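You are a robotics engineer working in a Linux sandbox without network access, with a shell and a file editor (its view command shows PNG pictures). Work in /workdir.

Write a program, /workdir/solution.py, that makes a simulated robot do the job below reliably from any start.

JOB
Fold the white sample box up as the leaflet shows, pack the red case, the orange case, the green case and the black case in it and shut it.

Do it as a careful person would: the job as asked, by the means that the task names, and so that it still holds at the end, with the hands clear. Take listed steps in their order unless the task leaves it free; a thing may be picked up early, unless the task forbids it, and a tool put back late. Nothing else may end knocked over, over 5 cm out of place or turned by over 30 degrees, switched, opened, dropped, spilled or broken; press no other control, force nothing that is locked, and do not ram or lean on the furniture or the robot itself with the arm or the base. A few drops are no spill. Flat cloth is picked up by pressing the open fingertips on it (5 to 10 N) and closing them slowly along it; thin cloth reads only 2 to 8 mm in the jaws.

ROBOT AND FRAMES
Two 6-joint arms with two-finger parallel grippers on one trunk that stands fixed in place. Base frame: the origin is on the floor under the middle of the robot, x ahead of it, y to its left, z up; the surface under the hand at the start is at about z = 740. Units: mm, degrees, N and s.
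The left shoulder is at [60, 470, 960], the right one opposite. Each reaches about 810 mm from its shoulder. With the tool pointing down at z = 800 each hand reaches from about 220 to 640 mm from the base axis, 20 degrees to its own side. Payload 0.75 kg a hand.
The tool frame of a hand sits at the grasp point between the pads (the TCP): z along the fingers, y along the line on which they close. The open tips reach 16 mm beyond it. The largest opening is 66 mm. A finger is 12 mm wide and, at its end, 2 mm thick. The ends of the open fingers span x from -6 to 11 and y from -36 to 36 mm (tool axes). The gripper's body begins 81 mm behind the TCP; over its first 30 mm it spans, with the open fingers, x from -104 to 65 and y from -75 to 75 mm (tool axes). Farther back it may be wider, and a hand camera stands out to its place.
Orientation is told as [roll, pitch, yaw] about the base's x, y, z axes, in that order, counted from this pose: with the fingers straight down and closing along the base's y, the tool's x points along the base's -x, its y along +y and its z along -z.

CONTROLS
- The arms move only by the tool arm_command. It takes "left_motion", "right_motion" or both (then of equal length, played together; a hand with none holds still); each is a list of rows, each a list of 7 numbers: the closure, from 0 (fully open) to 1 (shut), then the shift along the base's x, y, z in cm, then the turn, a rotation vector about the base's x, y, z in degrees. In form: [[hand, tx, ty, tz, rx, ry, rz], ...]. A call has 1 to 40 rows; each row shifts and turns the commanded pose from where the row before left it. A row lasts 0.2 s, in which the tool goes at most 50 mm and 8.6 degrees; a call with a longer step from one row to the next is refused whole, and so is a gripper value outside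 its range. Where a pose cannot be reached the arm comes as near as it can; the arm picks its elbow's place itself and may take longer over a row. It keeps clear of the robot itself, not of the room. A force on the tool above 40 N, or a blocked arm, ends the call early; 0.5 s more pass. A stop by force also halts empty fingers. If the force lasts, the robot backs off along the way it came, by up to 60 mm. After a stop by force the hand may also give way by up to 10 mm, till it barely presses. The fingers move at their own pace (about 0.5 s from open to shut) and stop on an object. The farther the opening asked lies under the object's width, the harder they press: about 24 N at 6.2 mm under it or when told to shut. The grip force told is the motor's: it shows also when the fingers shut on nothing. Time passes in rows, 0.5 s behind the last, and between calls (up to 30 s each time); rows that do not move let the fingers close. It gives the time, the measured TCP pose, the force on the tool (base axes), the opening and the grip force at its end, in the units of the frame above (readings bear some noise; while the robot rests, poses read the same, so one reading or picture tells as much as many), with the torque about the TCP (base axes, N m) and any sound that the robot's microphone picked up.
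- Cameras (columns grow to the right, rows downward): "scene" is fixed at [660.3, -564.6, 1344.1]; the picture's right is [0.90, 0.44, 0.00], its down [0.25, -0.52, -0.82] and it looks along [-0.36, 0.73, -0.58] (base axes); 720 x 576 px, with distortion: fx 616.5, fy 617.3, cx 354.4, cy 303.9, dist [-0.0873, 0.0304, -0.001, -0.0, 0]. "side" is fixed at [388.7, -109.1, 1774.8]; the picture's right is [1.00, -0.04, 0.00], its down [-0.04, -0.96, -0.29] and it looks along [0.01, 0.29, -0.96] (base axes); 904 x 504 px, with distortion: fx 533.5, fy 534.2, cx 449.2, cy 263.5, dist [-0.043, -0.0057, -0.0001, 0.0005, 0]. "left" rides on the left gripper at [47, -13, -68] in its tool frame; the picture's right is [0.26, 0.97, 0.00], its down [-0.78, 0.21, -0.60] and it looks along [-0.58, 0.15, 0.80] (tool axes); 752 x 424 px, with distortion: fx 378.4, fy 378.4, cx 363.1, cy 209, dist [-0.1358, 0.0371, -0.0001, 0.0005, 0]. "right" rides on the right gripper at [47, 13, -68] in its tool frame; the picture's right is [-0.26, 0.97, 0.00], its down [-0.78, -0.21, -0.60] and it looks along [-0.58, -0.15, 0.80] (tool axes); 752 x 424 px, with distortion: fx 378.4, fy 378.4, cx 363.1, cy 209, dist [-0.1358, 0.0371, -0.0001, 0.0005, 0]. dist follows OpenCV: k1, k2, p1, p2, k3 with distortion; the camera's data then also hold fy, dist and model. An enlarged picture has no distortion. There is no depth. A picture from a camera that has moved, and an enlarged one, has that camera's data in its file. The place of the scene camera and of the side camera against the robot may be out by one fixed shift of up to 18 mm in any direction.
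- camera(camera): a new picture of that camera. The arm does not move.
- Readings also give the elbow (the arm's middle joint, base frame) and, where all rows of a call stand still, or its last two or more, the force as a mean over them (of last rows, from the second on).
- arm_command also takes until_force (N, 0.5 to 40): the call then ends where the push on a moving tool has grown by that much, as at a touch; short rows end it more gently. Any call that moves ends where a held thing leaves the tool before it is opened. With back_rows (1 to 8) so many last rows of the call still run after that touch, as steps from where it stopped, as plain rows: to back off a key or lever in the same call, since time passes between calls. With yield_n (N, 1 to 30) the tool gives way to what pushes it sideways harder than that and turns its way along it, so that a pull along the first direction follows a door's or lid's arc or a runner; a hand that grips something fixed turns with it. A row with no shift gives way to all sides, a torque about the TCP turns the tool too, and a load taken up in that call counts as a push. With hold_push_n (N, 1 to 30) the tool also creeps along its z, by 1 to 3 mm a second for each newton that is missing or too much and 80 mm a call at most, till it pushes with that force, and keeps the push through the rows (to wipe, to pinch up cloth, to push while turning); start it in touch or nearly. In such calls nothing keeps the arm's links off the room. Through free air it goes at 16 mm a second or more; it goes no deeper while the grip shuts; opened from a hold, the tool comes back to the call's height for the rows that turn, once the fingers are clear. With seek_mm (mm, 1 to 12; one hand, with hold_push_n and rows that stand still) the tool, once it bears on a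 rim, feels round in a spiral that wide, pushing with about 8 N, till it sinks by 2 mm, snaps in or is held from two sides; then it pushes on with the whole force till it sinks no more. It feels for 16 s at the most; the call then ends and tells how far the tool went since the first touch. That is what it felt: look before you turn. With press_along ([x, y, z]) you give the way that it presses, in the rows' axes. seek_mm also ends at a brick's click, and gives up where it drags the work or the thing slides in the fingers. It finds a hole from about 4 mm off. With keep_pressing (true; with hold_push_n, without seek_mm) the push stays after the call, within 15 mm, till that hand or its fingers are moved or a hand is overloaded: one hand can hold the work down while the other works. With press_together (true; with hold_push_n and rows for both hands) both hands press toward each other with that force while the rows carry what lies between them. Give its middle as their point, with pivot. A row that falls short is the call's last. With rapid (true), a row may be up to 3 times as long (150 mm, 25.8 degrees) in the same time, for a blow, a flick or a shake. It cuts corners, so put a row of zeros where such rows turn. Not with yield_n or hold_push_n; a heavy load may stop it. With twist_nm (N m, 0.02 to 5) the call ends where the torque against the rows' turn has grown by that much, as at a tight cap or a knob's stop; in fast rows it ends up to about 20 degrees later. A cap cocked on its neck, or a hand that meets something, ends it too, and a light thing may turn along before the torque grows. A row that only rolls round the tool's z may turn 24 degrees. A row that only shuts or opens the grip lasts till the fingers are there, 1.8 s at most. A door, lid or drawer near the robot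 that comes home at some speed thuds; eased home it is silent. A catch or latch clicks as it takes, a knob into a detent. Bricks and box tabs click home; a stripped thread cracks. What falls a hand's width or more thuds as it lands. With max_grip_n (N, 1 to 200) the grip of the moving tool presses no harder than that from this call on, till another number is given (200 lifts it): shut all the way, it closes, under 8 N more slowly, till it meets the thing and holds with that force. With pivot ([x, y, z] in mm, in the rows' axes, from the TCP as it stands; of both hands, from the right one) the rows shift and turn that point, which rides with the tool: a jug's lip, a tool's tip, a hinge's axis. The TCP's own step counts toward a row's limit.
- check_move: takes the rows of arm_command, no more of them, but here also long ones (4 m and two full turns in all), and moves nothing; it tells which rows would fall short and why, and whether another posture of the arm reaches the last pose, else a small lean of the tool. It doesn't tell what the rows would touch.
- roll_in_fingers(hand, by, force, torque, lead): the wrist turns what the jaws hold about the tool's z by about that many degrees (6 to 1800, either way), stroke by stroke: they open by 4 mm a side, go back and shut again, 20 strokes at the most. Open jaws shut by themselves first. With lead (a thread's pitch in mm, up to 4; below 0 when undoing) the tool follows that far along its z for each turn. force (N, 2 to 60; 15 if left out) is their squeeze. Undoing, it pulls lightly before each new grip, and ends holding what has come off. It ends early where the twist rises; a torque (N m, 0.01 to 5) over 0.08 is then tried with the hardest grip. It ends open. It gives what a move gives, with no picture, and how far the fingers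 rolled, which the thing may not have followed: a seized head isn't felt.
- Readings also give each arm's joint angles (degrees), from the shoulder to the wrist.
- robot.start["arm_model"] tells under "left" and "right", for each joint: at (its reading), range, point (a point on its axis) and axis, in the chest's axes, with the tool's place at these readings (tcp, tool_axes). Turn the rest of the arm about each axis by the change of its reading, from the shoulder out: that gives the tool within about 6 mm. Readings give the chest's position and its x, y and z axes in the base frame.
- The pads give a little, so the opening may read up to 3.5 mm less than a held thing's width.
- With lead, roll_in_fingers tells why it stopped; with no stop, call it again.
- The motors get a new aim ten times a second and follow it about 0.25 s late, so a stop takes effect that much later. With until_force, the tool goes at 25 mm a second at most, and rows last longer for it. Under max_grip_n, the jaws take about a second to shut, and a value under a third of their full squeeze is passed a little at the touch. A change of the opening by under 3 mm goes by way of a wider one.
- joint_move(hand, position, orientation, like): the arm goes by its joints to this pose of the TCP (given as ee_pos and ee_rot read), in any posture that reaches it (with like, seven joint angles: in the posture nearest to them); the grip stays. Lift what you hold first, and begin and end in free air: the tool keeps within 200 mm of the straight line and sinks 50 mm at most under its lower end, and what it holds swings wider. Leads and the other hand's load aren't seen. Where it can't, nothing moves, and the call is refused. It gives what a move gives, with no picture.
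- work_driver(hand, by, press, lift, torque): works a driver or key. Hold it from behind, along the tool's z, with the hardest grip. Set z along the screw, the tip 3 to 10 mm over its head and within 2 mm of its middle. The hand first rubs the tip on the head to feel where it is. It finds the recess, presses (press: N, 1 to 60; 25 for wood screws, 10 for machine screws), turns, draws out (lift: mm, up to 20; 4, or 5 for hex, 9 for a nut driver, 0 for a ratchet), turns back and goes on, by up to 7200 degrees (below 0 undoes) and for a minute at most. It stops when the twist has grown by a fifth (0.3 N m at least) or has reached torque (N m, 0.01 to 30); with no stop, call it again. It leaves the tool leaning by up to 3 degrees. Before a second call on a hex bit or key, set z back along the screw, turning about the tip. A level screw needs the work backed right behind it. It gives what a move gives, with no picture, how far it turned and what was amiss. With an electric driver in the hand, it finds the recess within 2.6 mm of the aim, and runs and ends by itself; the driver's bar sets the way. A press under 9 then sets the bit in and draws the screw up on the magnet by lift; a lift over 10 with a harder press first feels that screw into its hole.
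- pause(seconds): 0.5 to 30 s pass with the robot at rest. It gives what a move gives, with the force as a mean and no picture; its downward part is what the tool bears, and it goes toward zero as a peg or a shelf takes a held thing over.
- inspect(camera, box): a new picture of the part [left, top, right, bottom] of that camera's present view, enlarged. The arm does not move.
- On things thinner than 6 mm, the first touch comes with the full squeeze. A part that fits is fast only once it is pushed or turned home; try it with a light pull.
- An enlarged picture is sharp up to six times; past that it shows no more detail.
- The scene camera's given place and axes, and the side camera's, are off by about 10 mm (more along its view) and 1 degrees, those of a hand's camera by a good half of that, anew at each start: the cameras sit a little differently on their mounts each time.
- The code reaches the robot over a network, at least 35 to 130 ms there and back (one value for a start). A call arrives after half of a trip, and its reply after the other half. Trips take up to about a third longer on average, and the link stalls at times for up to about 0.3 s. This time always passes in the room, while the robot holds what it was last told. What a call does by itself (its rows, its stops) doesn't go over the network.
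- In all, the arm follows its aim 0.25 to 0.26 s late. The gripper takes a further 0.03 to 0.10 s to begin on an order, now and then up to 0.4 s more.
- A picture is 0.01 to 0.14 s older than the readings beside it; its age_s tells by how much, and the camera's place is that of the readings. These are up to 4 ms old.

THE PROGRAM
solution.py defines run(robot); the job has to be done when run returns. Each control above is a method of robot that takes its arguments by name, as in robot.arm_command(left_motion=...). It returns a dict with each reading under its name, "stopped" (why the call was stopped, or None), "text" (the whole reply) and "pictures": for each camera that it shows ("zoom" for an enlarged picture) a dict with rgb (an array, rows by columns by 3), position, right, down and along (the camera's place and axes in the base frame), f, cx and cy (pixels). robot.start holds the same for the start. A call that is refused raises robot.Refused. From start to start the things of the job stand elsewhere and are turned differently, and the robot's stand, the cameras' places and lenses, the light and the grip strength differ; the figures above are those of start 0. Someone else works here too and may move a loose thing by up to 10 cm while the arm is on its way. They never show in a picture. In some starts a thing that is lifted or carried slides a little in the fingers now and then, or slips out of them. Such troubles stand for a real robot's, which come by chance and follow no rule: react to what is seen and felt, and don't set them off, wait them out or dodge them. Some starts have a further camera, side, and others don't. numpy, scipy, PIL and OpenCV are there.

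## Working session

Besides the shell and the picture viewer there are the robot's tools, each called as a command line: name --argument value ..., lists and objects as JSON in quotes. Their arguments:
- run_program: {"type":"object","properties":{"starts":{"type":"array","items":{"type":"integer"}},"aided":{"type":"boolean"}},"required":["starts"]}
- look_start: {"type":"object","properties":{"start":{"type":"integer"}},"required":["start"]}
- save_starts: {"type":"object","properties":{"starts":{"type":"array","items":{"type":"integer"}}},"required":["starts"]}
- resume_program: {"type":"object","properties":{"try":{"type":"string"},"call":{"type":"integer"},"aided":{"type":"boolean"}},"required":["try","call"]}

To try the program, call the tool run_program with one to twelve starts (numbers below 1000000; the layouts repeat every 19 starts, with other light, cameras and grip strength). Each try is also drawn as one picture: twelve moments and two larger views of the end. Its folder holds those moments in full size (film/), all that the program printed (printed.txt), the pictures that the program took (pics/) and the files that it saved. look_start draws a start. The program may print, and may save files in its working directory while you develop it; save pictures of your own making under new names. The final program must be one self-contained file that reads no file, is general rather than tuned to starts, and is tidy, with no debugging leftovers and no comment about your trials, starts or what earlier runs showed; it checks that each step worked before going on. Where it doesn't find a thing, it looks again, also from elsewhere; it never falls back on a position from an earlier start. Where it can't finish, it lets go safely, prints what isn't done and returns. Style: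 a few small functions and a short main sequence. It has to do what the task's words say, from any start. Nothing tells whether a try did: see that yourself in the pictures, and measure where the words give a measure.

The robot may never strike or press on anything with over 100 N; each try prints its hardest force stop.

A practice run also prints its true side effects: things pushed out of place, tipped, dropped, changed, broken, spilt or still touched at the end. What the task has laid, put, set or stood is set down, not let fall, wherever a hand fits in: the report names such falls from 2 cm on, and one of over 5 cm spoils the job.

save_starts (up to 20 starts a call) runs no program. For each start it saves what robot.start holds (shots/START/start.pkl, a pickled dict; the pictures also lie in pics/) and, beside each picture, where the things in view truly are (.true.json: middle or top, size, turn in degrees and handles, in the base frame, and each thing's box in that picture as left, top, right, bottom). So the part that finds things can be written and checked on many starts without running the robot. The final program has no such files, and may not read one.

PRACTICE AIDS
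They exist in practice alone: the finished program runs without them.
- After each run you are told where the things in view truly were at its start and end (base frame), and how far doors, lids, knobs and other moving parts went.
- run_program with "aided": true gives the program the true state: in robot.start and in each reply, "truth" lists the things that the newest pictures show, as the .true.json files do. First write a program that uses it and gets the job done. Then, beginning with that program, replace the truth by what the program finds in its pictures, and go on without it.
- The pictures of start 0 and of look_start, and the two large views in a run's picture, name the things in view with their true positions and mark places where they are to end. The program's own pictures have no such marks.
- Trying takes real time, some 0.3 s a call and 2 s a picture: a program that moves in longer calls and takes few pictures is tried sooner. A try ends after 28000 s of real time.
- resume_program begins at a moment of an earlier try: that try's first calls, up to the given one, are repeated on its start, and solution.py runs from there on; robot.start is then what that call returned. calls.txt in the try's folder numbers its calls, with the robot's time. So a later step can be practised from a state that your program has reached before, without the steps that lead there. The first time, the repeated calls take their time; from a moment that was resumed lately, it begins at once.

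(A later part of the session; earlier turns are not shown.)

```bash
cd /workdir && cat src/a_geo.py src/b_arm.py
```

```text
import contextlib
import functools
import itertools
import re

import cv2
import numpy as np
from scipy.optimize import linear_sum_assignment

X, Y, Z = np.eye(3)
DOWN = np.diag([-1., 1., -1.])


# ---------------------------------------------------------------- geometry
def turn(vector):
    """Rotation matrix of a rotation vector in degrees."""
    return cv2.Rodrigues(np.radians(np.asarray(vector, float)))[0]


def turn_of(rotation):
    """Rotation vector in degrees of a rotation matrix."""
    return np.degrees(cv2.Rodrigues(np.ascontiguousarray(rotation))[0].ravel())


def frame(rotation=np.eye(3), origin=(0, 0, 0)):
    out = np.eye(4)
    out[:3, :3], out[:3, 3] = rotation, origin
    return out


def apply(pose, points):
    return np.asarray(points, float) @ pose[:3, :3].T + pose[:3, 3]


def about(point, vector):
    """Rigid turn by a rotation vector about a point."""
    rotation = turn(vector)
    return frame(rotation, point - rotation @ point)


def shifted(pose, shift):
    return frame(pose[:3, :3], pose[:3, 3] + shift)


def gap(a, b):
    """Shift and turn that lead from pose a to pose b."""
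    return np.r_[b[:3, 3] - a[:3, 3], turn_of(b[:3, :3] @ a[:3, :3].T)]


def advance(pose, step):
    return frame(turn(step[3:]) @ pose[:3, :3], pose[:3, 3] + step[:3])


def unit(v):
    return v / (np.linalg.norm(v, axis=-1, keepdims=True) + 1e-12)


def wrap(angle):
    return (angle + 180) % 360 - 180


def sin(angle):
    return np.sin(np.radians(angle))


def cos(angle):
    return np.cos(np.radians(angle))


def heading(v):
    return np.degrees(np.arctan2(v[1], v[0]))


def hand_pose(point, along, across):
    """Hand at a point, its fingers pointing along one direction and closing along another."""
    z = unit(np.asarray(along, float))
    y = unit(across - z * (z @ across))
    return frame(np.array([np.cross(y, z), y, z]).T, point)


# ---------------------------------------------------------------- arms
UPPER, FORE, HAND, KINK = 305.94, 300., 200., 11.31
OPEN = 66.
TABLE = 740.
CLEAR = TABLE + 95                          # fingertips this high pass over every fold of the open box
TIP = frame(origin=(2.7, 0, 16.5))          # middle of the fingertips' edges in the tool frame
LOW = np.array([-170, -95, 22, -168, 8, -168])
HIGH = np.array([170, 69, 170, 168, 121, 168])
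SOFTNESS = np.array([.5, .17, .19, 1.5, .7, 1.5])      # degrees per N m
BEAM = np.array([(-200, -600, 870), (200, 600, 912)])  # corners of the trunk's cross-beam
HULL = np.array([point for block in (                   # points on fingers, rail, motor, camera and wrist
    [(-14, 12), (-25, 25), (-60, -40)], [(-25, 20), (-75, 75), (-127, -85)], [(-107, -25), (-32, 32), (-160, -97)],
    [(25, 68), (-35, 35), (-115, -72)], [(-35, 35), (-35, 35), (-240, -127)])
    for point in itertools.product(*(np.linspace(*span, 4) for span in block))])
ARM_SIGMA = np.r_[.7, 1, 1, 2.5, 2.5, 2.5, .1, .2, 3, 3, 3, 7, 7, 12, .6, .6, .6]


def links(shoulder, q):
    """Joint points, joint axes and tool pose of an arm at joint angles q."""
    waist = turn(Z * q[0])
    fore = waist @ turn(Y * (q[1] + q[2]))
    rolled = fore @ turn(Z * q[3])
    tool = rolled @ turn(Y * q[4]) @ turn(Z * q[5])
    elbow = shoulder + UPPER * waist @ [sin(q[1] + KINK), 0, cos(q[1] + KINK)]
    wrist = elbow + FORE * fore[:, 2]
    points = np.array([shoulder, shoulder, elbow, wrist, wrist, wrist])
    axes = np.array([Z, waist[:, 1], waist[:, 1], fore[:, 2], rolled[:, 1], tool[:, 2]])
    return points, axes, frame(tool, wrist + HAND * tool[:, 2])


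def solve_joints(shoulder, tool):
    """Joint angles for a tool pose; beyond its reach the arm comes out straight."""
    w = tool[:3, 3] - HAND * tool[:3, 2] - shoulder
    d = np.clip(np.linalg.norm(w), 50, UPPER + FORE - .01)
    slope = heading([w[2], np.hypot(w[0], w[1])])
    upper = slope - np.degrees(np.arccos((UPPER ** 2 + d * d - FORE ** 2) / (2 * UPPER * d)))
    fore = slope + np.degrees(np.arccos((FORE ** 2 + d * d - UPPER ** 2) / (2 * FORE * d)))
    m = (turn(Z * heading(w)) @ turn(Y * fore)).T @ tool[:3, :3]
    return np.array([heading(w), upper - KINK, fore - upper + KINK, heading(m[:, 2]),
                     np.degrees(np.arccos(np.clip(m[2, 2], -1, 1))), heading([-m[2, 0], m[2, 1]])])


def weight_torques(q):
    """Rough torque of the arm's own weight about each joint."""
    points, axes, tool = links(np.zeros(3), q)
    masses = np.array([points[2], points[3], apply(tool, [-15, 0, -110])])
    carried = np.array([[0, 0, 0], [.9, .5, .8], [0, .5, .8], [0, 0, .8], [0, 0, .8], [0, 0, .8]])
    lever = carried @ masses - carried.sum(1)[:, None] * points
    return np.einsum('ij,ij->i', axes, np.cross(lever, -Z)) / 100


def giving(shoulder, q, force):
    """How far each joint gives way when the fingertips push with this force."""
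    points, axes, tool = links(shoulder, q)
    return SOFTNESS * (np.cross(axes, apply(tool, TIP[:3, 3]) - points) @ force) / 1000


def beam_gap(tip):
    """How far the hand stays from the trunk's beam at this fingertip pose."""
    hull = apply(tip, HULL)
    return np.linalg.norm(hull - np.clip(hull, *BEAM), axis=1).min()


class Failed(Exception):
    """A step of the job did not work."""


class Listener:
    """The robot's controls, noting when its microphone picks up a click."""

    def __init__(self, robot):
        self.robot, self.start, self.Refused, self.clicked = robot, robot.start, robot.Refused, False

    def __getattr__(self, control):
        def call(**arguments):
            reply = getattr(self.robot, control)(**arguments)
            self.clicked |= bool(re.search('heard:.*click', reply['text']))
            return reply

        return call


class Arm:
    """One arm: its calibrated fingertip pose, and moves that allow for sag and friction."""

    def __init__(self, robot, side, errors):
        self.robot, self.side, self.errors = robot, side, errors
        self.sign = 1 if side == 'left' else -1
        self.shoulder = np.array([60., 470. * self.sign, 960.])
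        self.servo = np.array([[0, 0, .25, 0], [0, .2, .4, .1], [0, .15, .3, .08],
                               [0, .9, .35, 0], [0, .25, .35, 0], [0, .8, .35, 0]])
        self.servo_cov = np.array([np.diag([.3, g, .15, h]) ** 2 for g, h in
                                   [(0, 0), (.07, .03), (.1, .04), (.4, .1), (.3, .1), (.8, .1)]])
        self.read(robot.start)
        self.mount = np.linalg.inv(self.reading) @ camera_pose(robot.start['pictures'][side])
        self.way, self.grip, self.partner, self.clear = np.zeros(6), OPEN, None, CLEAR
        self.resync()

    def read(self, reply):
        roll, pitch, yaw = reply[self.side + '_ee_rot']
        rotation = turn(Z * yaw) @ turn(Y * pitch) @ turn(X * roll) @ DOWN
        self.reading = frame(rotation, reply[self.side + '_ee_pos'])
        self.q = solve_joints(self.shoulder, self.reading)
        self.joints, self.width = list(reply[self.side + '_joint angles']), reply[self.side + '_gripper_width']
        self.squeeze = reply[self.side + '_gripper_force']
        self.force = np.array(reply[self.side + '_contact_force'])

    def wait(self, seconds):
        self.robot.pause(seconds=seconds)

    def resync(self):
        """Take the arm's aim to be the one that would hold it where it is."""
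        self.way, self.goal, self.push, self.adrift = np.zeros(6), self.q, np.zeros(3), True
        self.aim = links(self.shoulder, self.q - self.lag(self.q, self.way))[2]

    def reset_aim(self):
        """A stop leaves the aim only roughly known; in free air, set it anew."""
        m = self.aim[:3, :3] @ DOWN
        angles = [heading(m[2, :0:-1]), -np.degrees(np.arcsin(m[2, 0])), heading(m[:, 0])]
        with contextlib.suppress(self.robot.Refused):
            self.read(self.robot.joint_move(hand=self.side, position=self.aim[:3, 3].tolist(),
                                            orientation=list(map(float, angles)), like=self.joints))
            self.adrift = False

    def true_tool(self, q, errors=None):
        e = self.errors if errors is None else errors
        bent = q + e[:6] + np.r_[0, e[6:8], 0, 0, 0] * weight_torques(q)
        return shifted(links(self.shoulder, bent)[2], e[8:11])

    def true_mount(self, errors=None):
        e = self.errors if errors is None else errors
        return self.mount @ frame(turn(e[14:17]), e[11:14])

    @property
    def tip(self):
        return self.true_tool(self.q) @ TIP

    def joints_for(self, tip):
        e = self.errors
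        q = solve_joints(self.shoulder, shifted(tip @ np.linalg.inv(TIP), -e[8:11])) - e[:6]
        return q - np.r_[0, e[6:8], 0, 0, 0] * weight_torques(q)

    def slack(self, tip):
        """How far in degrees the joints stay from their limits at this fingertip pose."""
        q = self.joints_for(tip)
        return min((q - LOW).min(), (HIGH - q).min())

    def ease(self, tips):
        """How well these fingertip poses keep off the joints' limits, full stretch, the trunk and the table.
        Below zero they do not."""
        def margins(tip):
            stretch = np.linalg.norm(apply(tip, -Z * (HAND + TIP[2, 3])) - self.shoulder)
            return self.slack(tip), (598 - stretch) / 4, beam_gap(tip) / 3 - 5, (apply(tip, HULL)[:, 2].min() - TABLE - 8) / 2

        leaps = abs(np.diff([self.joints_for(tip) for tip in tips], axis=0)).max(initial=0)
        return min(np.min([margins(tip) for tip in tips]), 180 - leaps)

    def viewing(self, pose, point, distance):
        """The pose, shifted so that the hand's camera sees a point from this far, just beyond the fingertips."""
        camera = pose @ np.linalg.inv(TIP) @ self.true_mount()
        pose = shifted(pose, point - camera[:3, 3] - distance * unit(camera[:3, 2] - .25 * camera[:3, 1]))
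        return shifted(pose, Z * max(self.clear - pose[2, 3], 0))

    def lag_terms(self, q, way):
        load = weight_torques(q)
        return np.c_[np.ones(6), load, -way, -way * abs(load)]

    def lag(self, q, way):
        """How far each joint stays off its aim after moving the given way."""
        return (self.lag_terms(q, way) * self.servo).sum(1)

    def learn(self, moved):
        seen = wrap(self.q - solve_joints(self.shoulder, self.aim)) - self.lag(self.q, self.way)
        for j, h in enumerate(self.lag_terms(self.q, self.way)):
            if moved[j] and abs(seen[j]) < 2.5 and not self.adrift:
                cov = self.servo_cov[j] + np.diag([.08, 0, .03, 0]) ** 2
                gain = cov @ h / (h @ cov @ h + .15 ** 2)
                self.servo[j] += gain * seen[j]
                self.servo_cov[j] = cov - np.outer(gain, h @ cov)

    def rows_for(self, path, grips, pushes):
        """Command rows that carry the joints along a path, and the point of the path that each row aims at."""
        rows, aims, last = [], [], self.goal.copy()
        for k, (q, grip, push) in enumerate(zip(path, grips, pushes)):
            moving = abs(q - last) > .12
            self.way = np.where(moving, np.sign(q - last), self.way)
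            last, give = np.where(moving, q, last), giving(self.shoulder, q, push)
            self.way[1:3] = np.where(abs(give) > .15, np.sign(give), self.way)[1:3]
            rows += self.rows_to(q - self.lag(q, self.way) + give, grip)
            aims += [k] * (len(rows) - len(aims))
        self.goal, self.push = path[-1], pushes[-1]
        return rows, aims

    def rows_to(self, joints, grip):
        aim = links(self.shoulder, joints)[2]
        step, self.aim = gap(self.aim, aim), aim
        self.grip = grip
        count = int(max(np.linalg.norm(step[:3]) / 49, np.linalg.norm(step[3:]) / 8.4)) + 1
        row = np.r_[np.clip(1 - grip / OPEN, 0, 1), step[:3] / 10 / count, step[3:] / count]
        return [row.tolist()] * count

    def send(self, rows, **options):
        """Play the rows; gives the row at which something left the fingers, if it did."""
        for first in range(0, len(rows), 40):
            reply = self.robot.arm_command(**{self.side + '_motion': rows[first:first + 40]}, **options)
            self.read(reply)
            stop = reply['stopped']
            if stop:
                for arm in (self, self.partner):
                    arm.read(reply)
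                    arm.resync()
                if 'left the tool' not in stop:
                    raise Failed(f'the {self.side} arm was {stop}')
                row = re.search(r'row (\d+)', stop)
                return first + int(row[1]) - 1 if row else min(first + 40, len(rows)) - 1

    def follow(self, tips, grip=None, speed=100., push=(0, 0, 0), free=True, **options):
        """Lead the fingertips through poses along straight lines, at about this many mm a second."""
        widths = np.broadcast_to(self.grip if grip is None else grip, len(tips))
        path, grips, pushes, force = [], [], [], self.push
        pose, width = self.true_tool(self.goal) @ TIP, self.grip if np.ndim(grip) else widths[0]
        for tip, end_width, end_force in zip(tips, widths, np.broadcast_to(push, (len(tips), 3))):
            step = gap(pose, tip)
            count = int(np.ceil(max(np.linalg.norm(step[:3]), 4 * np.linalg.norm(step[3:]), .1,
                                    np.linalg.norm(end_force - force), abs(end_width - width)) / (speed * .2)))
            for share in np.arange(1, count + 1) / count:
                path.append(self.joints_for(advance(pose, step * share)))
                grips.append(width + (end_width - width) * share)
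                pushes.append(force + (end_force - force) * share)
            pose, width, force = tip, end_width, end_force
        self.run(path, grips, pushes, free and not np.any(pushes), **options)

    def run(self, path, grips, pushes, free, **options):
        end, path, before = self.true_tool(path[-1]) @ TIP, list(np.clip(path, LOW - 4, HIGH + [4, .5, 4, 4, 4, 4])), self.q
        if self.slack(end) < -4 and end[2, 3] < CLEAR - 5:
            raise Failed(f'the {self.side} arm cannot reach that far')
        rows, aims = self.rows_for(path, grips, pushes)
        row = self.send(rows, **options)
        if row is not None:
            rest = max(aims[row], 1) if len(path) > 1 else 0
            self.run(path[rest:], grips[rest:], pushes[rest:], False, **options)
        elif free:
            self.adrift |= np.linalg.norm(gap(self.tip, self.true_tool(self.goal) @ TIP)[:3]) > 7.5
            recent = path[-1] - ([before] + path)[max(len(path) - 4, 0)]
            self.learn((recent * self.way > .4) & ((self.q - before) * self.way > .3))

    def swing(self, tip, grip=None, clear=None):
        """Go to a pose through free air: up over the box, across with all joints turning evenly, and down."""
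        def above(pose):
            return self.joints_for(shifted(pose, Z * max(clear - pose[2, 3], 0) * far))

        here, clear = self.true_tool(self.goal) @ TIP, clear or self.clear
        far = np.linalg.norm(gap(here, tip) * [1, 1, 0, 1, 1, 1]) > 22
        stops, path, grips = [self.goal, above(here), above(tip), self.joints_for(tip)], [], []
        for leg, (start, end) in enumerate(zip(stops, stops[1:])):
            travel = gap(links(self.shoulder, start)[2], links(self.shoulder, end)[2])
            count = np.ceil(max(np.linalg.norm(travel[:3]) / 36, abs(end - start).max() / 10,
                                np.linalg.norm(travel[3:]) / 7.2, .1 * (leg == 1)) - .01)
            for share in np.arange(1, count + 1) / count:
                q = start + (end - start) * share
                pose = self.true_tool(q) @ TIP
                path.append(above(pose) if leg == 1 and pose[2, 3] < clear - 3 else q)
                grips.append(self.grip if grip is None or leg == 0 else grip)
        self.run(path, grips, np.zeros((len(path), 3)), True)
        if self.adrift:
            log('  adrift', self.side, gap(self.tip, tip))  #D
            self.reset_aim()
            log('  reset', gap(self.tip, tip))  #D
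        if np.linalg.norm(gap(self.tip, self.true_tool(self.goal) @ TIP)[:3]) > 40 and self.ease([tip]) > 0:
            self.resync()
            raise Failed(f'the {self.side} arm was held up on its way')

    def settle(self, tip, within=1.2, tries=4):
        """Correct what friction left over until the fingertips are at the pose."""
        goal = self.joints_for(tip)
        for _ in range(tries):
            left = gap(self.tip, tip)
            if np.linalg.norm(left[:3]) < within and np.linalg.norm(left[3:]) < 1.5:
                break
            short, aim = goal - self.q, solve_joints(self.shoulder, self.aim)
            moving = abs(short) > [.06, .07, .07, .2, .15, .4]
            way = np.where(moving, np.sign(short), self.way)
            reverse = self.lag(goal, self.way) - self.lag(goal, way)
            self.way, before = way, self.q
            self.send(self.rows_to(aim + short * moving + .8 * reverse, self.grip))
            self.learn((self.q - before) * way > .3)
        self.goal = goal if abs(goal - self.q).max() < .5 else self.q

    def go(self, tip, grip=None, speed=120., within=1.2):
        self.follow([tip], grip, speed)
        self.settle(tip, within)

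    def retreat(self):
        """Open the fingers where they are and rise."""
        for _ in range(3):
            with contextlib.suppress(Failed):
                eased = shifted(self.tip, Z * (1 + 9 * abs(self.tip[2, 1])))
                self.follow([eased] * 2, [self.width, min(self.width + 16, OPEN)], free=False, max_grip_n=200)
                return self.follow([shifted(self.tip, Z * max(CLEAR - self.tip[2, 3], 5))], free=False)

    def park(self):
        pose = hand_pose((320, 420 * self.sign, 950), -Z, Y)
        if np.linalg.norm(gap(self.tip, pose)) > 30:
            self.swing(pose, OPEN)
```

```bash
cd /workdir && cat src/c_box.py src/d_see.py
```

```text
# ---------------------------------------------------------------- the box: panels of the flat blank, in mm
# The box frame sits in the middle of the bottom: x across, y toward the lid, z up.
HALF = 1.5                                  # half the card's thickness


def mirror(points):
    return [(-x, y) for x, y in points][::-1]


def both(points):
    return points + mirror(points)


SIDE = [(86.5, -66), (129.3, -66), (129.3, 66), (86.5, 66)]
FRONT_EAR = [(90, -65.7), (90, -120.9), (117.3, -120.9), (127.1, -101.5), (127.1, -65.7)]
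BACK_EAR = [(127.1, 65.7), (127.1, 97), (117.3, 116.6), (90, 116.6), (90, 65.7)]
WING = [(81.8, 119.3), (88.5, 120.6), (95.5, 125.3), (102, 132), (110, 144.5), (116.4, 157.2), (116.4, 220.3),
        (81.8, 233.8)]
PANELS = {  # name: parent, point on the crease, axis of the crease, outline
    'bottom': (None, (0, 0), (0, 0), both([(86.5, -69), (86.5, 69)])),
    'side+': ('bottom', (86.5, 0), (0, -1), SIDE),
    'side-': ('bottom', (-86.5, 0), (0, 1), mirror(SIDE)),
    'front ear+': ('side+', (108, -65.7), (-1, 0), FRONT_EAR),
    'front ear-': ('side-', (-108, -65.7), (-1, 0), mirror(FRONT_EAR)),
    'back ear+': ('side+', (108, 65.7), (1, 0), BACK_EAR),
    'back ear-': ('side-', (-108, 65.7), (1, 0), mirror(BACK_EAR)),
    'front': ('bottom', (0, -69), (-1, 0), both([(87.7, -112.5), (87.7, -69)])),
    'rim': ('front', (0, -112.1), (-1, 0), both([(83, -118.8), (83.3, -112.1)])),
    'inner': ('rim', (0, -118.8), (-1, 0), both([(80.4, -159.2), (83, -118.8)])),
    'back': ('bottom', (0, 69), (1, 0), both([(86, 69), (86, 112.3)])),
    'lid': ('back', (0, 112.1), (1, 0), both([(82, 112.1), (82, 240)])),
    'wing+': ('lid', (81.8, 186), (0, -1), WING),
    'wing-': ('lid', (-81.8, 186), (0, 1), mirror(WING)),
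    'flap': ('lid', (0, 239.8), (1, 0), both([(77, 239.8), (64.7, 275.3)])),
}
NAMES = list(PANELS)
PARENTS = [NAMES.index(parent or 'bottom') for parent, *_ in PANELS.values()]
CUT_EDGES = {
    'side+': SIDE, 'front ear+': FRONT_EAR, 'back ear+': BACK_EAR, 'wing+': WING,
    'front': [(87.7, -112.5), (87.7, -74)],
    'inner': [(0, -159.2), (30, -159.2), (32, -162.3), (63, -162.3), (65, -159.2), (80.4, -159.2), (83, -119)],
    'back': [(86, 69), (86, 112.3)],
    'flap': [(77, 240.5), (64.7, 275.3), (0, 275.3)],
    'bottom': [(29, -64.7), (29, -59.4), (66, -59.4), (66, -64.7), (29, -64.7)],
}
CREASE_LINES = {
    'side+': [(86.5, -64), (86.5, 64)], 'wing+': [(81.8, 121), (81.8, 232)],
    'front ear+': [(92, -65.7), (126, -65.7)], 'back ear+': [(92, 65.7), (126, 65.7)],
    **{name: [(0, PANELS[name][1][1]), (78, PANELS[name][1][1])] for name in ('front', 'rim', 'back', 'lid', 'flap')},
}


def points_along(line, spacing):
    """Evenly spaced points on a polyline, each with the line's direction."""
    out = []
    for a, b in zip(np.array(line[:-1], float), np.array(line[1:], float)):
        count = int(round((np.linalg.norm(b - a) - 1.5) / spacing))
        out += [np.r_[a + (b - a) * (k + .5) / count, unit(b - a)] for k in range(count)]
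    return out


def ancestry(name):
    return [] if name == 'bottom' else ancestry(PANELS[name][0]) + [name]


def dotted(lines):
    """Points on these lines and on their mirror images: panel, place and direction."""
    return np.array([np.r_[NAMES.index(panel), point] for name, line in lines.items()
                     for panel, half in ((name, line), (name.replace('+', '-'), mirror(line)))
                     for point in points_along(half, 3.)])


EDGES, CREASES = dotted(CUT_EDGES), dotted(CREASE_LINES)
CARRIED_BY = np.array([[crease in ancestry(name) for crease in NAMES[1:]] for name in NAMES])


def crease(name):
    """Point on a panel's crease and the crease's axis, in the flat blank."""
    return np.r_[PANELS[name][1], 0.], np.r_[PANELS[name][2], 0.]


def panel_frames(pose, angles):
    frames = [pose]
    for name, angle in zip(NAMES[1:], angles):
        point, axis = crease(name)
        frames.append(frames[NAMES.index(PANELS[name][0])] @ about(point, axis * angle))
    return np.array(frames)


def hidden(frames, eye, points, owners):
    """Which points some other panel hides from the eye."""
    out = np.zeros(len(points), bool)
    for k, name in enumerate(NAMES):
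        back = np.linalg.inv(frames[k])
        e, p, outline = apply(back, eye), apply(back, points), np.array(PANELS[name][3])
        face = np.sign(e[2]) * HALF
        share = (e[2] - face) / (e[2] - p[:, 2] + 1e-9)
        offset = (e[:2] + share[:, None] * (p[:, :2] - e[:2]))[:, None] - outline
        side = unit(np.roll(outline, -1, 0) - outline)
        inside = (offset[..., 1] * side[:, 0] - offset[..., 0] * side[:, 1]).min(1) > -1
        out |= inside & (share > 0) & ((p[:, 2] - face) * np.sign(e[2]) < -.7) & (owners != k)
    return out


def placed(frames, dots, heights):
    """Panel, place and direction of points of the blank once it is folded."""
    k = dots[:, 0].astype(int)
    points = np.einsum('nij,nj->ni', frames[k, :3, :3], np.c_[dots[:, 1:3], heights[k]]) + frames[k, :3, 3]
    return k, points, np.einsum('nij,nj->ni', frames[k, :3, :2], dots[:, 3:5])


def box_edges(frames, camera):
    """Visible points on the cut edges, and on the creases that are seen against the table:
    panel, place, direction along the edge, direction off the card."""
    eye = camera[:3, 3]
    k, points, along = placed(frames, EDGES, HALF * np.sign(np.einsum('ij,ij->i', eye - frames[:, :3, 3], frames[:, :3, 2])))
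    edges = [(k, points, along, np.cross(along, frames[k, :3, 2]), points, k)]
    bent = np.einsum('ij,ij->i', frames[:, :3, 2], frames[PARENTS, :3, 2]) < cos(20)
    k, points, along = placed(frames, CREASES[bent[CREASES[:, 0].astype(int)]], np.zeros(len(NAMES)))
    for side in (1, -1):
        outward = side * unit(np.cross(along, points - eye))
        beyond = eye + 3 * (points + 4 * outward - eye)
        edges.append((k, points + HALF * outward, along, outward, beyond, k * 0 - 1))
    *edges, probes, owners = map(np.concatenate, zip(*edges))
    seen = ~hidden(frames, eye, probes, owners) & ((edges[1] - eye) @ camera[:3, 2] > 20)
    return [values[seen] for values in edges]


def finger_edges(width):
    """Points on the fingers' outlines in the tool frame: place, direction along, direction into the finger."""
    near, far = np.array([7.7, .6, 16.5]), np.array([-2.3, 0, 16.5])
    lines = [([far, near - .6 * Y], 1., -Z + .3 * Y), ([near, near + [7.6, 18.8, -40]], 2., -X - Y),
             ([far, far + [-14.8, 4, -40]], 2., X + Y)]
    out = np.array([np.r_[p, inward] for line, spacing, inward in lines for p in points_along(line, spacing)])
    out[:, 1] += width / 2
    out = np.r_[out, out * np.tile([1, -1, 1], 3)]
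    return out[:, :3], out[:, 3:6], out[:, 6:]


# ---------------------------------------------------------------- seeing
SURE = .55                                  # share of the box's edges that a picture must confirm


def camera_pose(picture):
    return frame(np.array([picture['right'], picture['down'], picture['along']]).T, picture['position'])


def project(picture, camera, points):
    p = (np.asarray(points) - camera[:3, 3]) @ camera[:3, :3]
    depth = np.maximum(p[..., 2], 1e-3)
    x, y = p[..., 0] / depth, p[..., 1] / depth
    k1, k2, p1, p2, k3 = picture.get('dist', np.zeros(5))
    r = np.minimum(x * x + y * y, 3)
    scale = 1 + r * (k1 + r * (k2 + r * k3))
    u = x * scale + 2 * p1 * x * y + p2 * (r + 2 * x * x)
    v = y * scale + 2 * p2 * x * y + p1 * (r + 2 * y * y)
    return np.stack([picture['f'] * u + picture['cx'], picture.get('fy', picture['f']) * v + picture['cy']], -1)


def sample(image, pixels):
    pixels = np.clip(pixels, -9, 9999).astype('f4')
    return cv2.remap(image, pixels[..., 0], pixels[..., 1], cv2.INTER_LINEAR, borderMode=cv2.BORDER_REPLICATE)


def disc(size):
    return cv2.getStructuringElement(cv2.MORPH_ELLIPSE, (size, size))


def hue(rgb):
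    return rgb / (rgb.sum(-1, keepdims=True) + 1.)


def warmth(hues):
    return hues[..., 0] - hues[..., 2]


class View:
    """A picture prepared for finding the card's edges: card is paler than the table and its own cut faces, even in shade."""

    def __init__(self, name, picture):
        self.name, self.picture = name, picture
        rgb = picture['rgb'].astype('f4')
        blue = cv2.GaussianBlur(rgb[..., 2], (0, 0), .8)
        top = np.percentile(blue, 97)
        pale = cv2.GaussianBlur(np.minimum((rgb[..., 2] + 4) / (rgb[..., 0] + 4), 1.1), (0, 0), .8)
        self.white, self.crisp = pale + .2 * blue / top, .25 * pale + .85 * blue / top
        self.bright = cv2.GaussianBlur(rgb.max(2), (0, 0), .8) / top
        dark = cv2.morphologyEx((self.bright < .36).astype('u1'), cv2.MORPH_OPEN, disc(13))
        self.robot = cv2.dilate(dark, disc(9))

    def normals(self, camera, points, along, outward):
        """Pixels of edge points, the edges' normals there, and pixels moved along them per mm in x, y, z."""
        pixels = project(self.picture, camera, points)
        slopes = np.stack([project(self.picture, camera, points + e * .1) - pixels for e in np.eye(3)], 2) * 10
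        tangent = unit(np.einsum('nij,nj->ni', slopes, along))
        normal = np.c_[tangent[:, 1], -tangent[:, 0]]
        normal *= np.sign(np.einsum('ni,nij,nj->n', normal, slopes, outward))[:, None]
        return pixels, normal, np.einsum('ni,nij->nj', normal, slopes)

    def inside(self, pixels):
        return ((pixels > 3) & (pixels < np.array(self.white.shape[::-1]) - 4)).all(-1)

    def clear(self, pixels):
        """Which pixels lie in the picture and off the robot."""
        rows = pixels if pixels.ndim == 3 else np.r_[pixels, [[0, 0]]][None]
        return self.inside(pixels) & (sample(self.robot, rows) == 0).ravel()[:pixels[..., 0].size].reshape(pixels.shape[:-1])

    def steps(self, pixels, normal, reach, fingers=False):
        """Distance along each normal to the likeliest step from light to dark, and its height (0 for none)."""
        span = np.arange(-np.ceil(reach.max()) - 2, np.ceil(reach.max()) + 2.1, .5)
        line = pixels[:, None] + normal[:, None] * span[:, None]
        images = [np.minimum(self.bright, .6)] * 2 if fingers else (self.white, self.crisp)
        values = np.array([sample(image, line) for image in images])
        drop, fine = (values[..., :-4] - values[..., 4:]) * (self.inside(line) if fingers else self.clear(line))[:, 2:-2]
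        span, rows = span[2:-2], np.arange(len(pixels))
        nearness = np.where(abs(span) <= reach[:, None], 1 - .5 * (span / reach[:, None]) ** 2, 0)
        best = np.clip(np.argmax((np.minimum(drop, .22) + .05 * drop) * nearness, 1), 2, len(span) - 3)
        for _ in range(3):
            uphill = np.sign(fine[rows, best + 1] - fine[rows, best - 1]).astype(int)
            best = np.clip(best + uphill * (fine[rows, best + uphill] > fine[rows, best]), 2, len(span) - 3)
        a, b, c = (fine[rows, best + k] for k in (-1, 0, 1))
        offset, height = span[best] + .25 * np.clip((a - c) / (a - 2 * b + c - 1e-9), -2, 2), np.maximum(b, drop[rows, best])
        return offset, height * ((height > .07) & (a > 0) & (c > 0) & (abs(offset) < reach + 1))


def level_grid(centre, reach, height, step):
    """Points on a level plane round a centre; rows run along x and columns along y."""
    span = np.arange(-reach, reach + step / 2, step)
    return np.stack(np.meshgrid(centre[0] + span, centre[1] + span, [height], indexing='ij'), -1)[:, :, 0]


def slot(name):
    """Where a crease's angle sits in the state."""
    return 5 + NAMES.index(name)


def carried(owners, creases):
    """Which of these panels turn with any of the creases."""
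    return CARRIED_BY[owners][:, [NAMES.index(name) - 1 for name in creases]].any(1)


class World:
    """Joint estimate of the box's pose, its crease angles and the errors of arms and cameras."""
    POSE, ANGLES = slice(0, 6), slice(6, 20)
    ERRORS = {'left': slice(20, 37), 'right': slice(37, 54), 'scene': slice(54, 60), 'side': slice(60, 66)}

    def __init__(self, robot):
        self.robot = robot
        self.state = np.zeros(66)
        fixed = [12, 12, 20, 1, 1, 1]
        self.cov = np.diag(np.r_[np.zeros(20), ARM_SIGMA, ARM_SIGMA, fixed, fixed] ** 2)
        self.arms = {side: Arm(robot, side, self.state[self.ERRORS[side]]) for side in ('left', 'right')}
        self.left, self.right = self.arms.values()
        self.left.partner, self.right.partner = self.right, self.left
        self.misses = {name: 0 for name in ('scene', 'side') if name in robot.start['pictures']}
        self.calibrated, self.cases, self.station, self.room, self.table_hue = [], {}, None, None, None

    def box(self, state=None):
        s = self.state if state is None else state
        return frame(turn(Z * s[5]), s[:3])

    def frames(self, state=None):
        s = self.state if state is None else state
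        return panel_frames(self.box(s), s[self.ANGLES])

    def corners(self):
        return np.concatenate([apply(pose, np.c_[outline, np.zeros(len(outline))])
                               for pose, (*_, outline) in zip(self.frames(), PANELS.values())])

    def angle(self, name):
        return self.state[slot(name)]

    def expect(self, name, angle, sigma):
        k = slot(name)
        self.state[k], self.cov[k], self.cov[:, k] = angle, 0, 0
        self.cov[k, k] = sigma ** 2

    def doubt(self, sigma, *names):
        for name in names:
            self.expect(name, self.angle(name), sigma)

    def loosen(self, shift, spin):
        """Allow for the box having slid on the table."""
        self.cov[[0, 1, 5], [0, 1, 5]] += np.array([shift, shift, spin]) ** 2
        k = 6 + np.flatnonzero(CARRIED_BY[1:] @ (abs(self.state[self.ANGLES]) > 3))
        self.cov[k, k] += 1.2 ** 2

    def place(self, x, y, yaw):
        self.state[self.POSE] = x, y, TABLE + HALF, 0, 0, yaw

    def view(self, name, points=None, margin=0.):
        """A new picture; from a fixed camera, an enlarged one of the place round these points."""
        if name in self.arms:
            k = np.arange(66)[self.ERRORS[name]][:11]
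            self.cov[k, k] += np.r_[.03, .03, .03, .08, .08, .08, 0, 0, .3, .3, .3] ** 2
        elif points is not None:
            whole = self.robot.start['pictures'][name]
            size = np.array(whole['rgb'].shape[1::-1])
            around = np.concatenate([points + margin * way for way in (X, -X, Y, -Y)])
            pixels = np.clip(project(whole, self.camera(name, whole), around), 0, size)
            half = size * np.clip(np.ptp(pixels, axis=0) / size / 2, .09, .5).max()
            middle = np.clip((pixels.min(0) + pixels.max(0)) / 2, half, size - half)
            part = [int(round(v)) for v in np.r_[middle - half, middle + half]]
            return View(name, self.robot.inspect(camera=name, box=part)['pictures']['zoom'])
        return View(name, self.robot.camera(camera=name)['pictures'][name])

    def camera(self, name, picture, state=None):
        errors = (self.state if state is None else state)[self.ERRORS[name]]
        if name not in self.arms:
            return camera_pose(picture) @ frame(turn(errors[3:]), errors[:3])
        arm = self.arms[name]
        q = solve_joints(arm.shoulder, camera_pose(picture) @ np.linalg.inv(arm.mount))
        return arm.true_tool(q, errors) @ arm.true_mount(errors)

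    def pixels(self, view, points):
        return project(view.picture, self.camera(view.name, view.picture), points)

    def pose_slopes(self, pose_of, part):
        """How a pose shifts and turns with each number of one part of the state."""
        pose, slopes = pose_of(self.state), np.zeros((6, 66))
        for k in range(66)[part]:
            slopes[:, k] = gap(pose, pose_of(self.state + .05 * (np.arange(66) == k))) / .05
        return slopes

    @staticmethod
    def rigid_rows(slope, points, centre):
        return np.c_[slope, np.radians(np.cross(points - centre, slope))]

    def card_rows(self, view, state, camera, slopes):
        """Pixels and normals of the visible card edges, and how they move with the state."""
        frames = self.frames(state)
        owners, points, along, outward = box_edges(frames, camera)
        pixels, normal, slope = view.normals(camera, points, along, outward)
        rows = -self.rigid_rows(slope, points, camera[:3, 3]) @ slopes
        rows[:, self.POSE] = self.rigid_rows(slope, points, state[:3])
        for k, panel in enumerate(NAMES[1:]):
            point, axis = crease(panel)
            moment = np.radians(np.cross(points - apply(frames[k + 1], point), slope))
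            rows[:, 6 + k] = moment @ frames[k + 1][:3, :3] @ axis * CARRIED_BY[owners, k]
        keep = view.clear(pixels)
        return pixels[keep], normal[keep], rows[keep], owners[keep]

    def finger_rows(self, view, state, mount, slopes):
        points, along, inward = finger_edges(self.arms[view.name].width)
        pixels, normal, slope = view.normals(mount, points, along, inward)
        rows, keep = -self.rigid_rows(slope, points, mount[:3, 3]) @ slopes, view.inside(pixels)
        return pixels[keep], normal[keep], rows[keep], np.zeros(keep.sum(), int)

    def fit(self, view, state, widest, skip=(), fingers=False):
        """Pull the estimate onto the edges in a picture; gives state, covariance, and hit and panel per edge point."""
        def camera(s):
            return self.arms[view.name].true_mount(s[part]) if fingers else self.camera(view.name, view.picture, s)

        part = self.ERRORS[view.name]
        slopes = self.pose_slopes(camera, part)
        for limit in [r for r in (45, 45, 30, 30, 20, 20, 14, 10, 7, 5, 3, 3) if r <= widest]:
            edges = (self.finger_rows if fingers else self.card_rows)(view, state, camera(state), slopes)
            pixels, normal, rows, owners = (values[~carried(edges[3], skip)] for values in edges)
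            if len(pixels) < 12:
                return self.state.copy(), self.cov, np.zeros(0, bool), np.zeros(0, int)
            reach = np.minimum(3 + 2.5 * np.sqrt(np.einsum('ij,ij->i', rows @ self.cov, rows)), limit)
            offset, height = view.steps(pixels, normal, reach, fingers)
            target, miss = offset + rows @ (state - self.state), offset * .5
            for _ in range(4):
                weight = (height > 0) / (1 + (miss / (reach / 4)) ** 2) / (1 + reach / 3) ** 2
                cov = np.linalg.solve(np.eye(66) + self.cov @ ((rows.T * weight) @ rows), self.cov)
                change = cov @ (rows.T @ (weight * target))
                miss = target - rows @ change
            state = self.state + change
        return state, (cov + cov.T) / 2, (height > 0) & (abs(miss) < 1.3), owners

    def search(self, view, shift, spin, skip):
        """The few poses of the box, this near to the present one, whose edges best match the picture."""
        camera, step = self.camera(view.name, view.picture), 3 if shift < 60 else 5
        owners, points, _, outward = box_edges(self.frames(), camera)
        chosen, eye, count = np.flatnonzero(~carried(owners, skip))[::step - 1], camera[:3, 3], int(shift / step)
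        grid = level_grid(self.state, shift + 350, TABLE + 3, step)
        pixels = self.pixels(view, grid)
        white = np.where(view.clear(pixels), sample(view.white, pixels), np.float32('nan'))
        windows, found = np.lib.stride_tricks.sliding_window_view(white, (2 * count + 1,) * 2), []
        for yaw in np.arange(-spin, spin + 1, 2.5):
            sides = []
            for probe in (-step - .5, step + .5):
                rays = apply(about(self.state[:3], Z * yaw), points[chosen] + outward[chosen] * probe) - eye
                cells = (eye + rays * (TABLE + 3 - eye[2]) / rays[:, 2:] - grid[0, 0])[:, :2] / step - count
                sides.append(windows[tuple(np.clip(cells.round(), 0, len(windows) - 1).astype(int).T)])
            score = np.nansum(np.clip(sides[0] - sides[1], 0, .25) - .08, 0)
            found.append((score.max(), yaw, *(np.array(divmod(score.argmax(), len(score))) - count) * step))
        peaks = sorted(f for k, f in enumerate(found) if f == max(found[max(k - 2, 0):k + 3]))[-3:]
        return [self.state + np.r_[x, y, 0, 0, 0, yaw, np.zeros(60)]
                for score, yaw, x, y in peaks if score >= min(peaks[-1][0], .7 * peaks[-1][0])]

    def likeliest(self, view, state, guesses):
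        """The two guesses at some crease angles whose edges show best in the picture."""
        camera, scores = self.camera(view.name, view.picture, state), []
        for guess in guesses:
            owners, *edges = box_edges(self.frames(self.guessed(state, guess)), camera)
            pixels, normal, _ = view.normals(camera, *edges)
            keep = carried(owners, guess) & view.clear(pixels)
            heights = view.steps(pixels[keep], normal[keep], np.full(keep.sum(), 2.5))[1] if keep.any() else 0
            scores.append(np.sum(np.minimum(heights, .25) - .06))
        peaks = [k for k in np.argsort(scores) if scores[k] == max(scores[max(k - 2, 0):k + 3])]
        return [guesses[k] for k in peaks[-2:]]

    @staticmethod
    def guessed(state, guess):
        out = state.copy()
        out[[slot(name) for name in guess]] = list(guess.values())
        return out

    def look(self, view, guesses=({},), shift=0, spin=0, widest=14):
        """Update the estimate from a picture, seeking the box this far round its place and trying guesses at some
        crease angles. Tells whether its edges were found."""
        before, fits, loose = (self.state.copy(), self.cov.copy()), [], guesses[0]
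        RECORD(self, view, guesses, shift, spin, widest)  #D
        if shift:
            self.loosen(shift / 2, spin / 2)
        starts = self.search(view, shift, spin, loose) if shift else [before[0]]
        if loose:
            poses = [self.fit(view, start, widest, loose) for start in starts]
            starts = [max(poses, key=lambda fit: fit[2].sum() - .5 * len(fit[2]))[0]]
        for guess in self.likeliest(view, starts[0], guesses) if loose else guesses:
            for panel, angle in guess.items():
                self.expect(panel, angle, 5)
            for start in starts:
                state, cov, hits, owners = self.fit(view, self.guessed(start, guess), widest)
                own = hits[carried(owners, loose)] if loose else hits
                share = min(hits.sum() / max(len(hits), 40 + shift), own.sum() / max(len(own), 24) + .15)
                fits.append((hits.sum() - .5 * len(hits) + 30 * (share > SURE), share, state, cov))
        _, share, state, cov = max(fits, key=lambda fit: fit[0])
        DEBUG(self, view, state, share)  #D
        self.state[:], self.cov = (state, cov) if share > SURE else before
        return share > SURE

    def aim(self, arm, point, distance=250., spin=0., lean=(0, 0)):
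        """Point a hand's camera at a point, leaning the hand outward as far as its reach needs."""
        outward, poses = turn(Z * heading(point - arm.shoulder)), []
        for far in np.arange(0, 1.5, .25):
            pose = hand_pose(Z * 0, outward @ [lean[0] + far * .7, lean[1], -1], outward @ turn(Z * spin / (1 + far)) @ Y)
            poses.append(arm.viewing(pose, point, distance + 60 * far))
        arm.swing(max(poses, key=lambda pose: min(arm.slack(pose), 2)), OPEN)

    def calibrate(self, arm):
        """Learn where a hand and its camera truly are by looking at the box from several sides."""
        views, good = [(270, 0, (0, 0)), (220, 50, (.1, .5)), (220, -50, (.1, -.5)), (200, 0, (-.2, 0)), (200, 90, (.6, 0))], 0
        for distance, spin, lean in views:
            self.aim(arm, apply(self.box(), (0, -10, 0)), distance, spin, lean)
            view = self.view(arm.side)
            if not good:
                state, cov, hits, _ = self.fit(view, self.state.copy(), 45, fingers=True)
                if hits.sum() > .45 * max(len(hits), 30):
                    self.state[:], self.cov = state, cov
            good += good and self.look(view, widest=45) or self.look(view, shift=57, spin=12, widest=45) or \
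                self.look(view, shift=140, spin=30, widest=45)
        log('calibrated', good, arm.errors)  #D
        if good < 3:
            raise Failed(f'the {arm.side} camera did not find the box')
        self.calibrated.append(arm)

    def glance(self, patience, guesses, shift, spin):
        """Seek the box with the fixed cameras, leaving out those that have lately missed it this often."""
        for name in sorted(self.misses, key=self.misses.get):
            if self.misses[name] < patience:
                if self.look(self.view(name, self.corners(), shift), guesses, shift, spin):
                    self.misses[name] = 0
                    return True
                self.misses[name] += 1
        return False

    def track(self, arm, guesses=({},), shift=27, spin=12):
        """Find the box anew after touching it: with a fixed camera if one sees it, and then with the hand's."""
        middle = np.r_[np.mean([PANELS[name][1] for name in guesses[0]] or [(0, 0)], 0) * .8, 15]
        for patience, turned in ((2, 0), (9, 40), (9, -40)):
            found = self.glance(patience, guesses, shift, spin)
            if found:
                close = self.view(arm.side)
                if self.look(close, widest=20) or guesses[0] and self.look(close, guesses, widest=20):
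                    return
            self.aim(arm, apply(self.box(), middle), 225 + shift, turned)
            if self.look(self.view(arm.side), guesses, 0 if found else shift, spin, 20) or found:
                return
            shift, spin = 130, 45
        raise Failed('the box was lost from sight')

    def card_at(self, arm, points, distance, lean=0.):
        """At what share of these points of the box's frame a hand's camera sees card rather than table."""
        points = apply(self.box(), points)
        self.aim(arm, points.mean(0), distance, lean=(lean, 0))
        view = self.view(arm.side)
        pixels = self.pixels(view, points)
        hues = hue(sample(cv2.blur(view.picture['rgb'], (3, 3)), pixels[None]))[0][view.clear(pixels)]
        STRIP(view, pixels, hues)  #D
        return np.mean(warmth(hues) < .6 * warmth(self.table_hue)) if len(hues) else 1.


# ---------------------------------------------------------------- the table and the cases
CASE, LABEL = (46., 17.), (34., 22.)        # a case's width and height, and its label's sides
COLOURS = {'red': (.67, .28, .23), 'orange': (.93, .57, .25), 'green': (.34, .62, .45), 'black': (.25, .22, .21)}
WORKSPACE = np.array([450., 0., TABLE])


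def tint(paint):
    """Hue and brightness of a paint, given as a share of the label's white."""
    strength = np.linalg.norm(paint - paint.mean())
    return np.r_[unit(paint - paint.mean()) * max(strength - .04, 0) / (strength + .06), paint.max()]


def cases_in(world, view, centre=WORKSPACE, reach=560, top=TABLE + CASE[1]):
    """The cases in a picture, found by their white labels: colour -> pose on the table."""
    grid, found = level_grid(centre, reach, top, 1.), []
    pixels = world.pixels(view, grid)
    rgb = sample(view.picture['rgb'], pixels).astype('f4') * view.inside(pixels)[..., None]
    pale = cv2.morphologyEx(rgb.min(2), cv2.MORPH_CLOSE, disc(3))
    for level in np.linspace(.4, .85, 10) * pale.max():
        for outline in cv2.findContours((pale > level).astype('u1'), cv2.RETR_LIST, cv2.CHAIN_APPROX_SIMPLE)[0]:
            (column, row), sides, angle = cv2.minAreaRect(outline)
            misfit = np.hypot(max(sides) - LABEL[0], min(sides) - LABEL[1])
            if misfit > 7 or cv2.contourArea(cv2.convexHull(outline)) < .82 * np.prod(sides):
                continue
            pose = frame(turn(Z * (90 * (sides[0] > sides[1]) - angle)), grid[0, 0] * [1, 1, 0] + [row, column, TABLE])
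            ring, label = (apply(pose, [(x, y * s, 0) for x in np.linspace(-14, 14, 8) for s in (-1, 1)]) for y in (17, 8))
            ring, label = (sample(rgb, (points - grid[0, 0])[None, :, 1::-1])[0] for points in (ring, label))
            white = np.percentile(label, 70, axis=0) + 1
            paint = np.median(ring, 0) / white
            misfit += 25 * (ring / white).std(0).mean() + 20 * max(paint.min() - .45, 0)
            if misfit < 8 and paint.min() < .65:
                found.append((misfit, pose, paint))
    found.sort(key=lambda case: case[0])
    found = [case for k, case in enumerate(found) if all(np.linalg.norm((case[1] - other[1])[:3, 3]) > 30 for other in found[:k])]
    PAINTS(found)  #D
    unlike = np.array([[np.linalg.norm(tint(paint) - tint(np.array(usual))) for *_, paint in found] for usual in COLOURS.values()])
    return {list(COLOURS)[i]: found[k][1] for i, k in zip(*linear_sum_assignment(np.minimum(unlike, .34))) if unlike[i, k] < .34}
```

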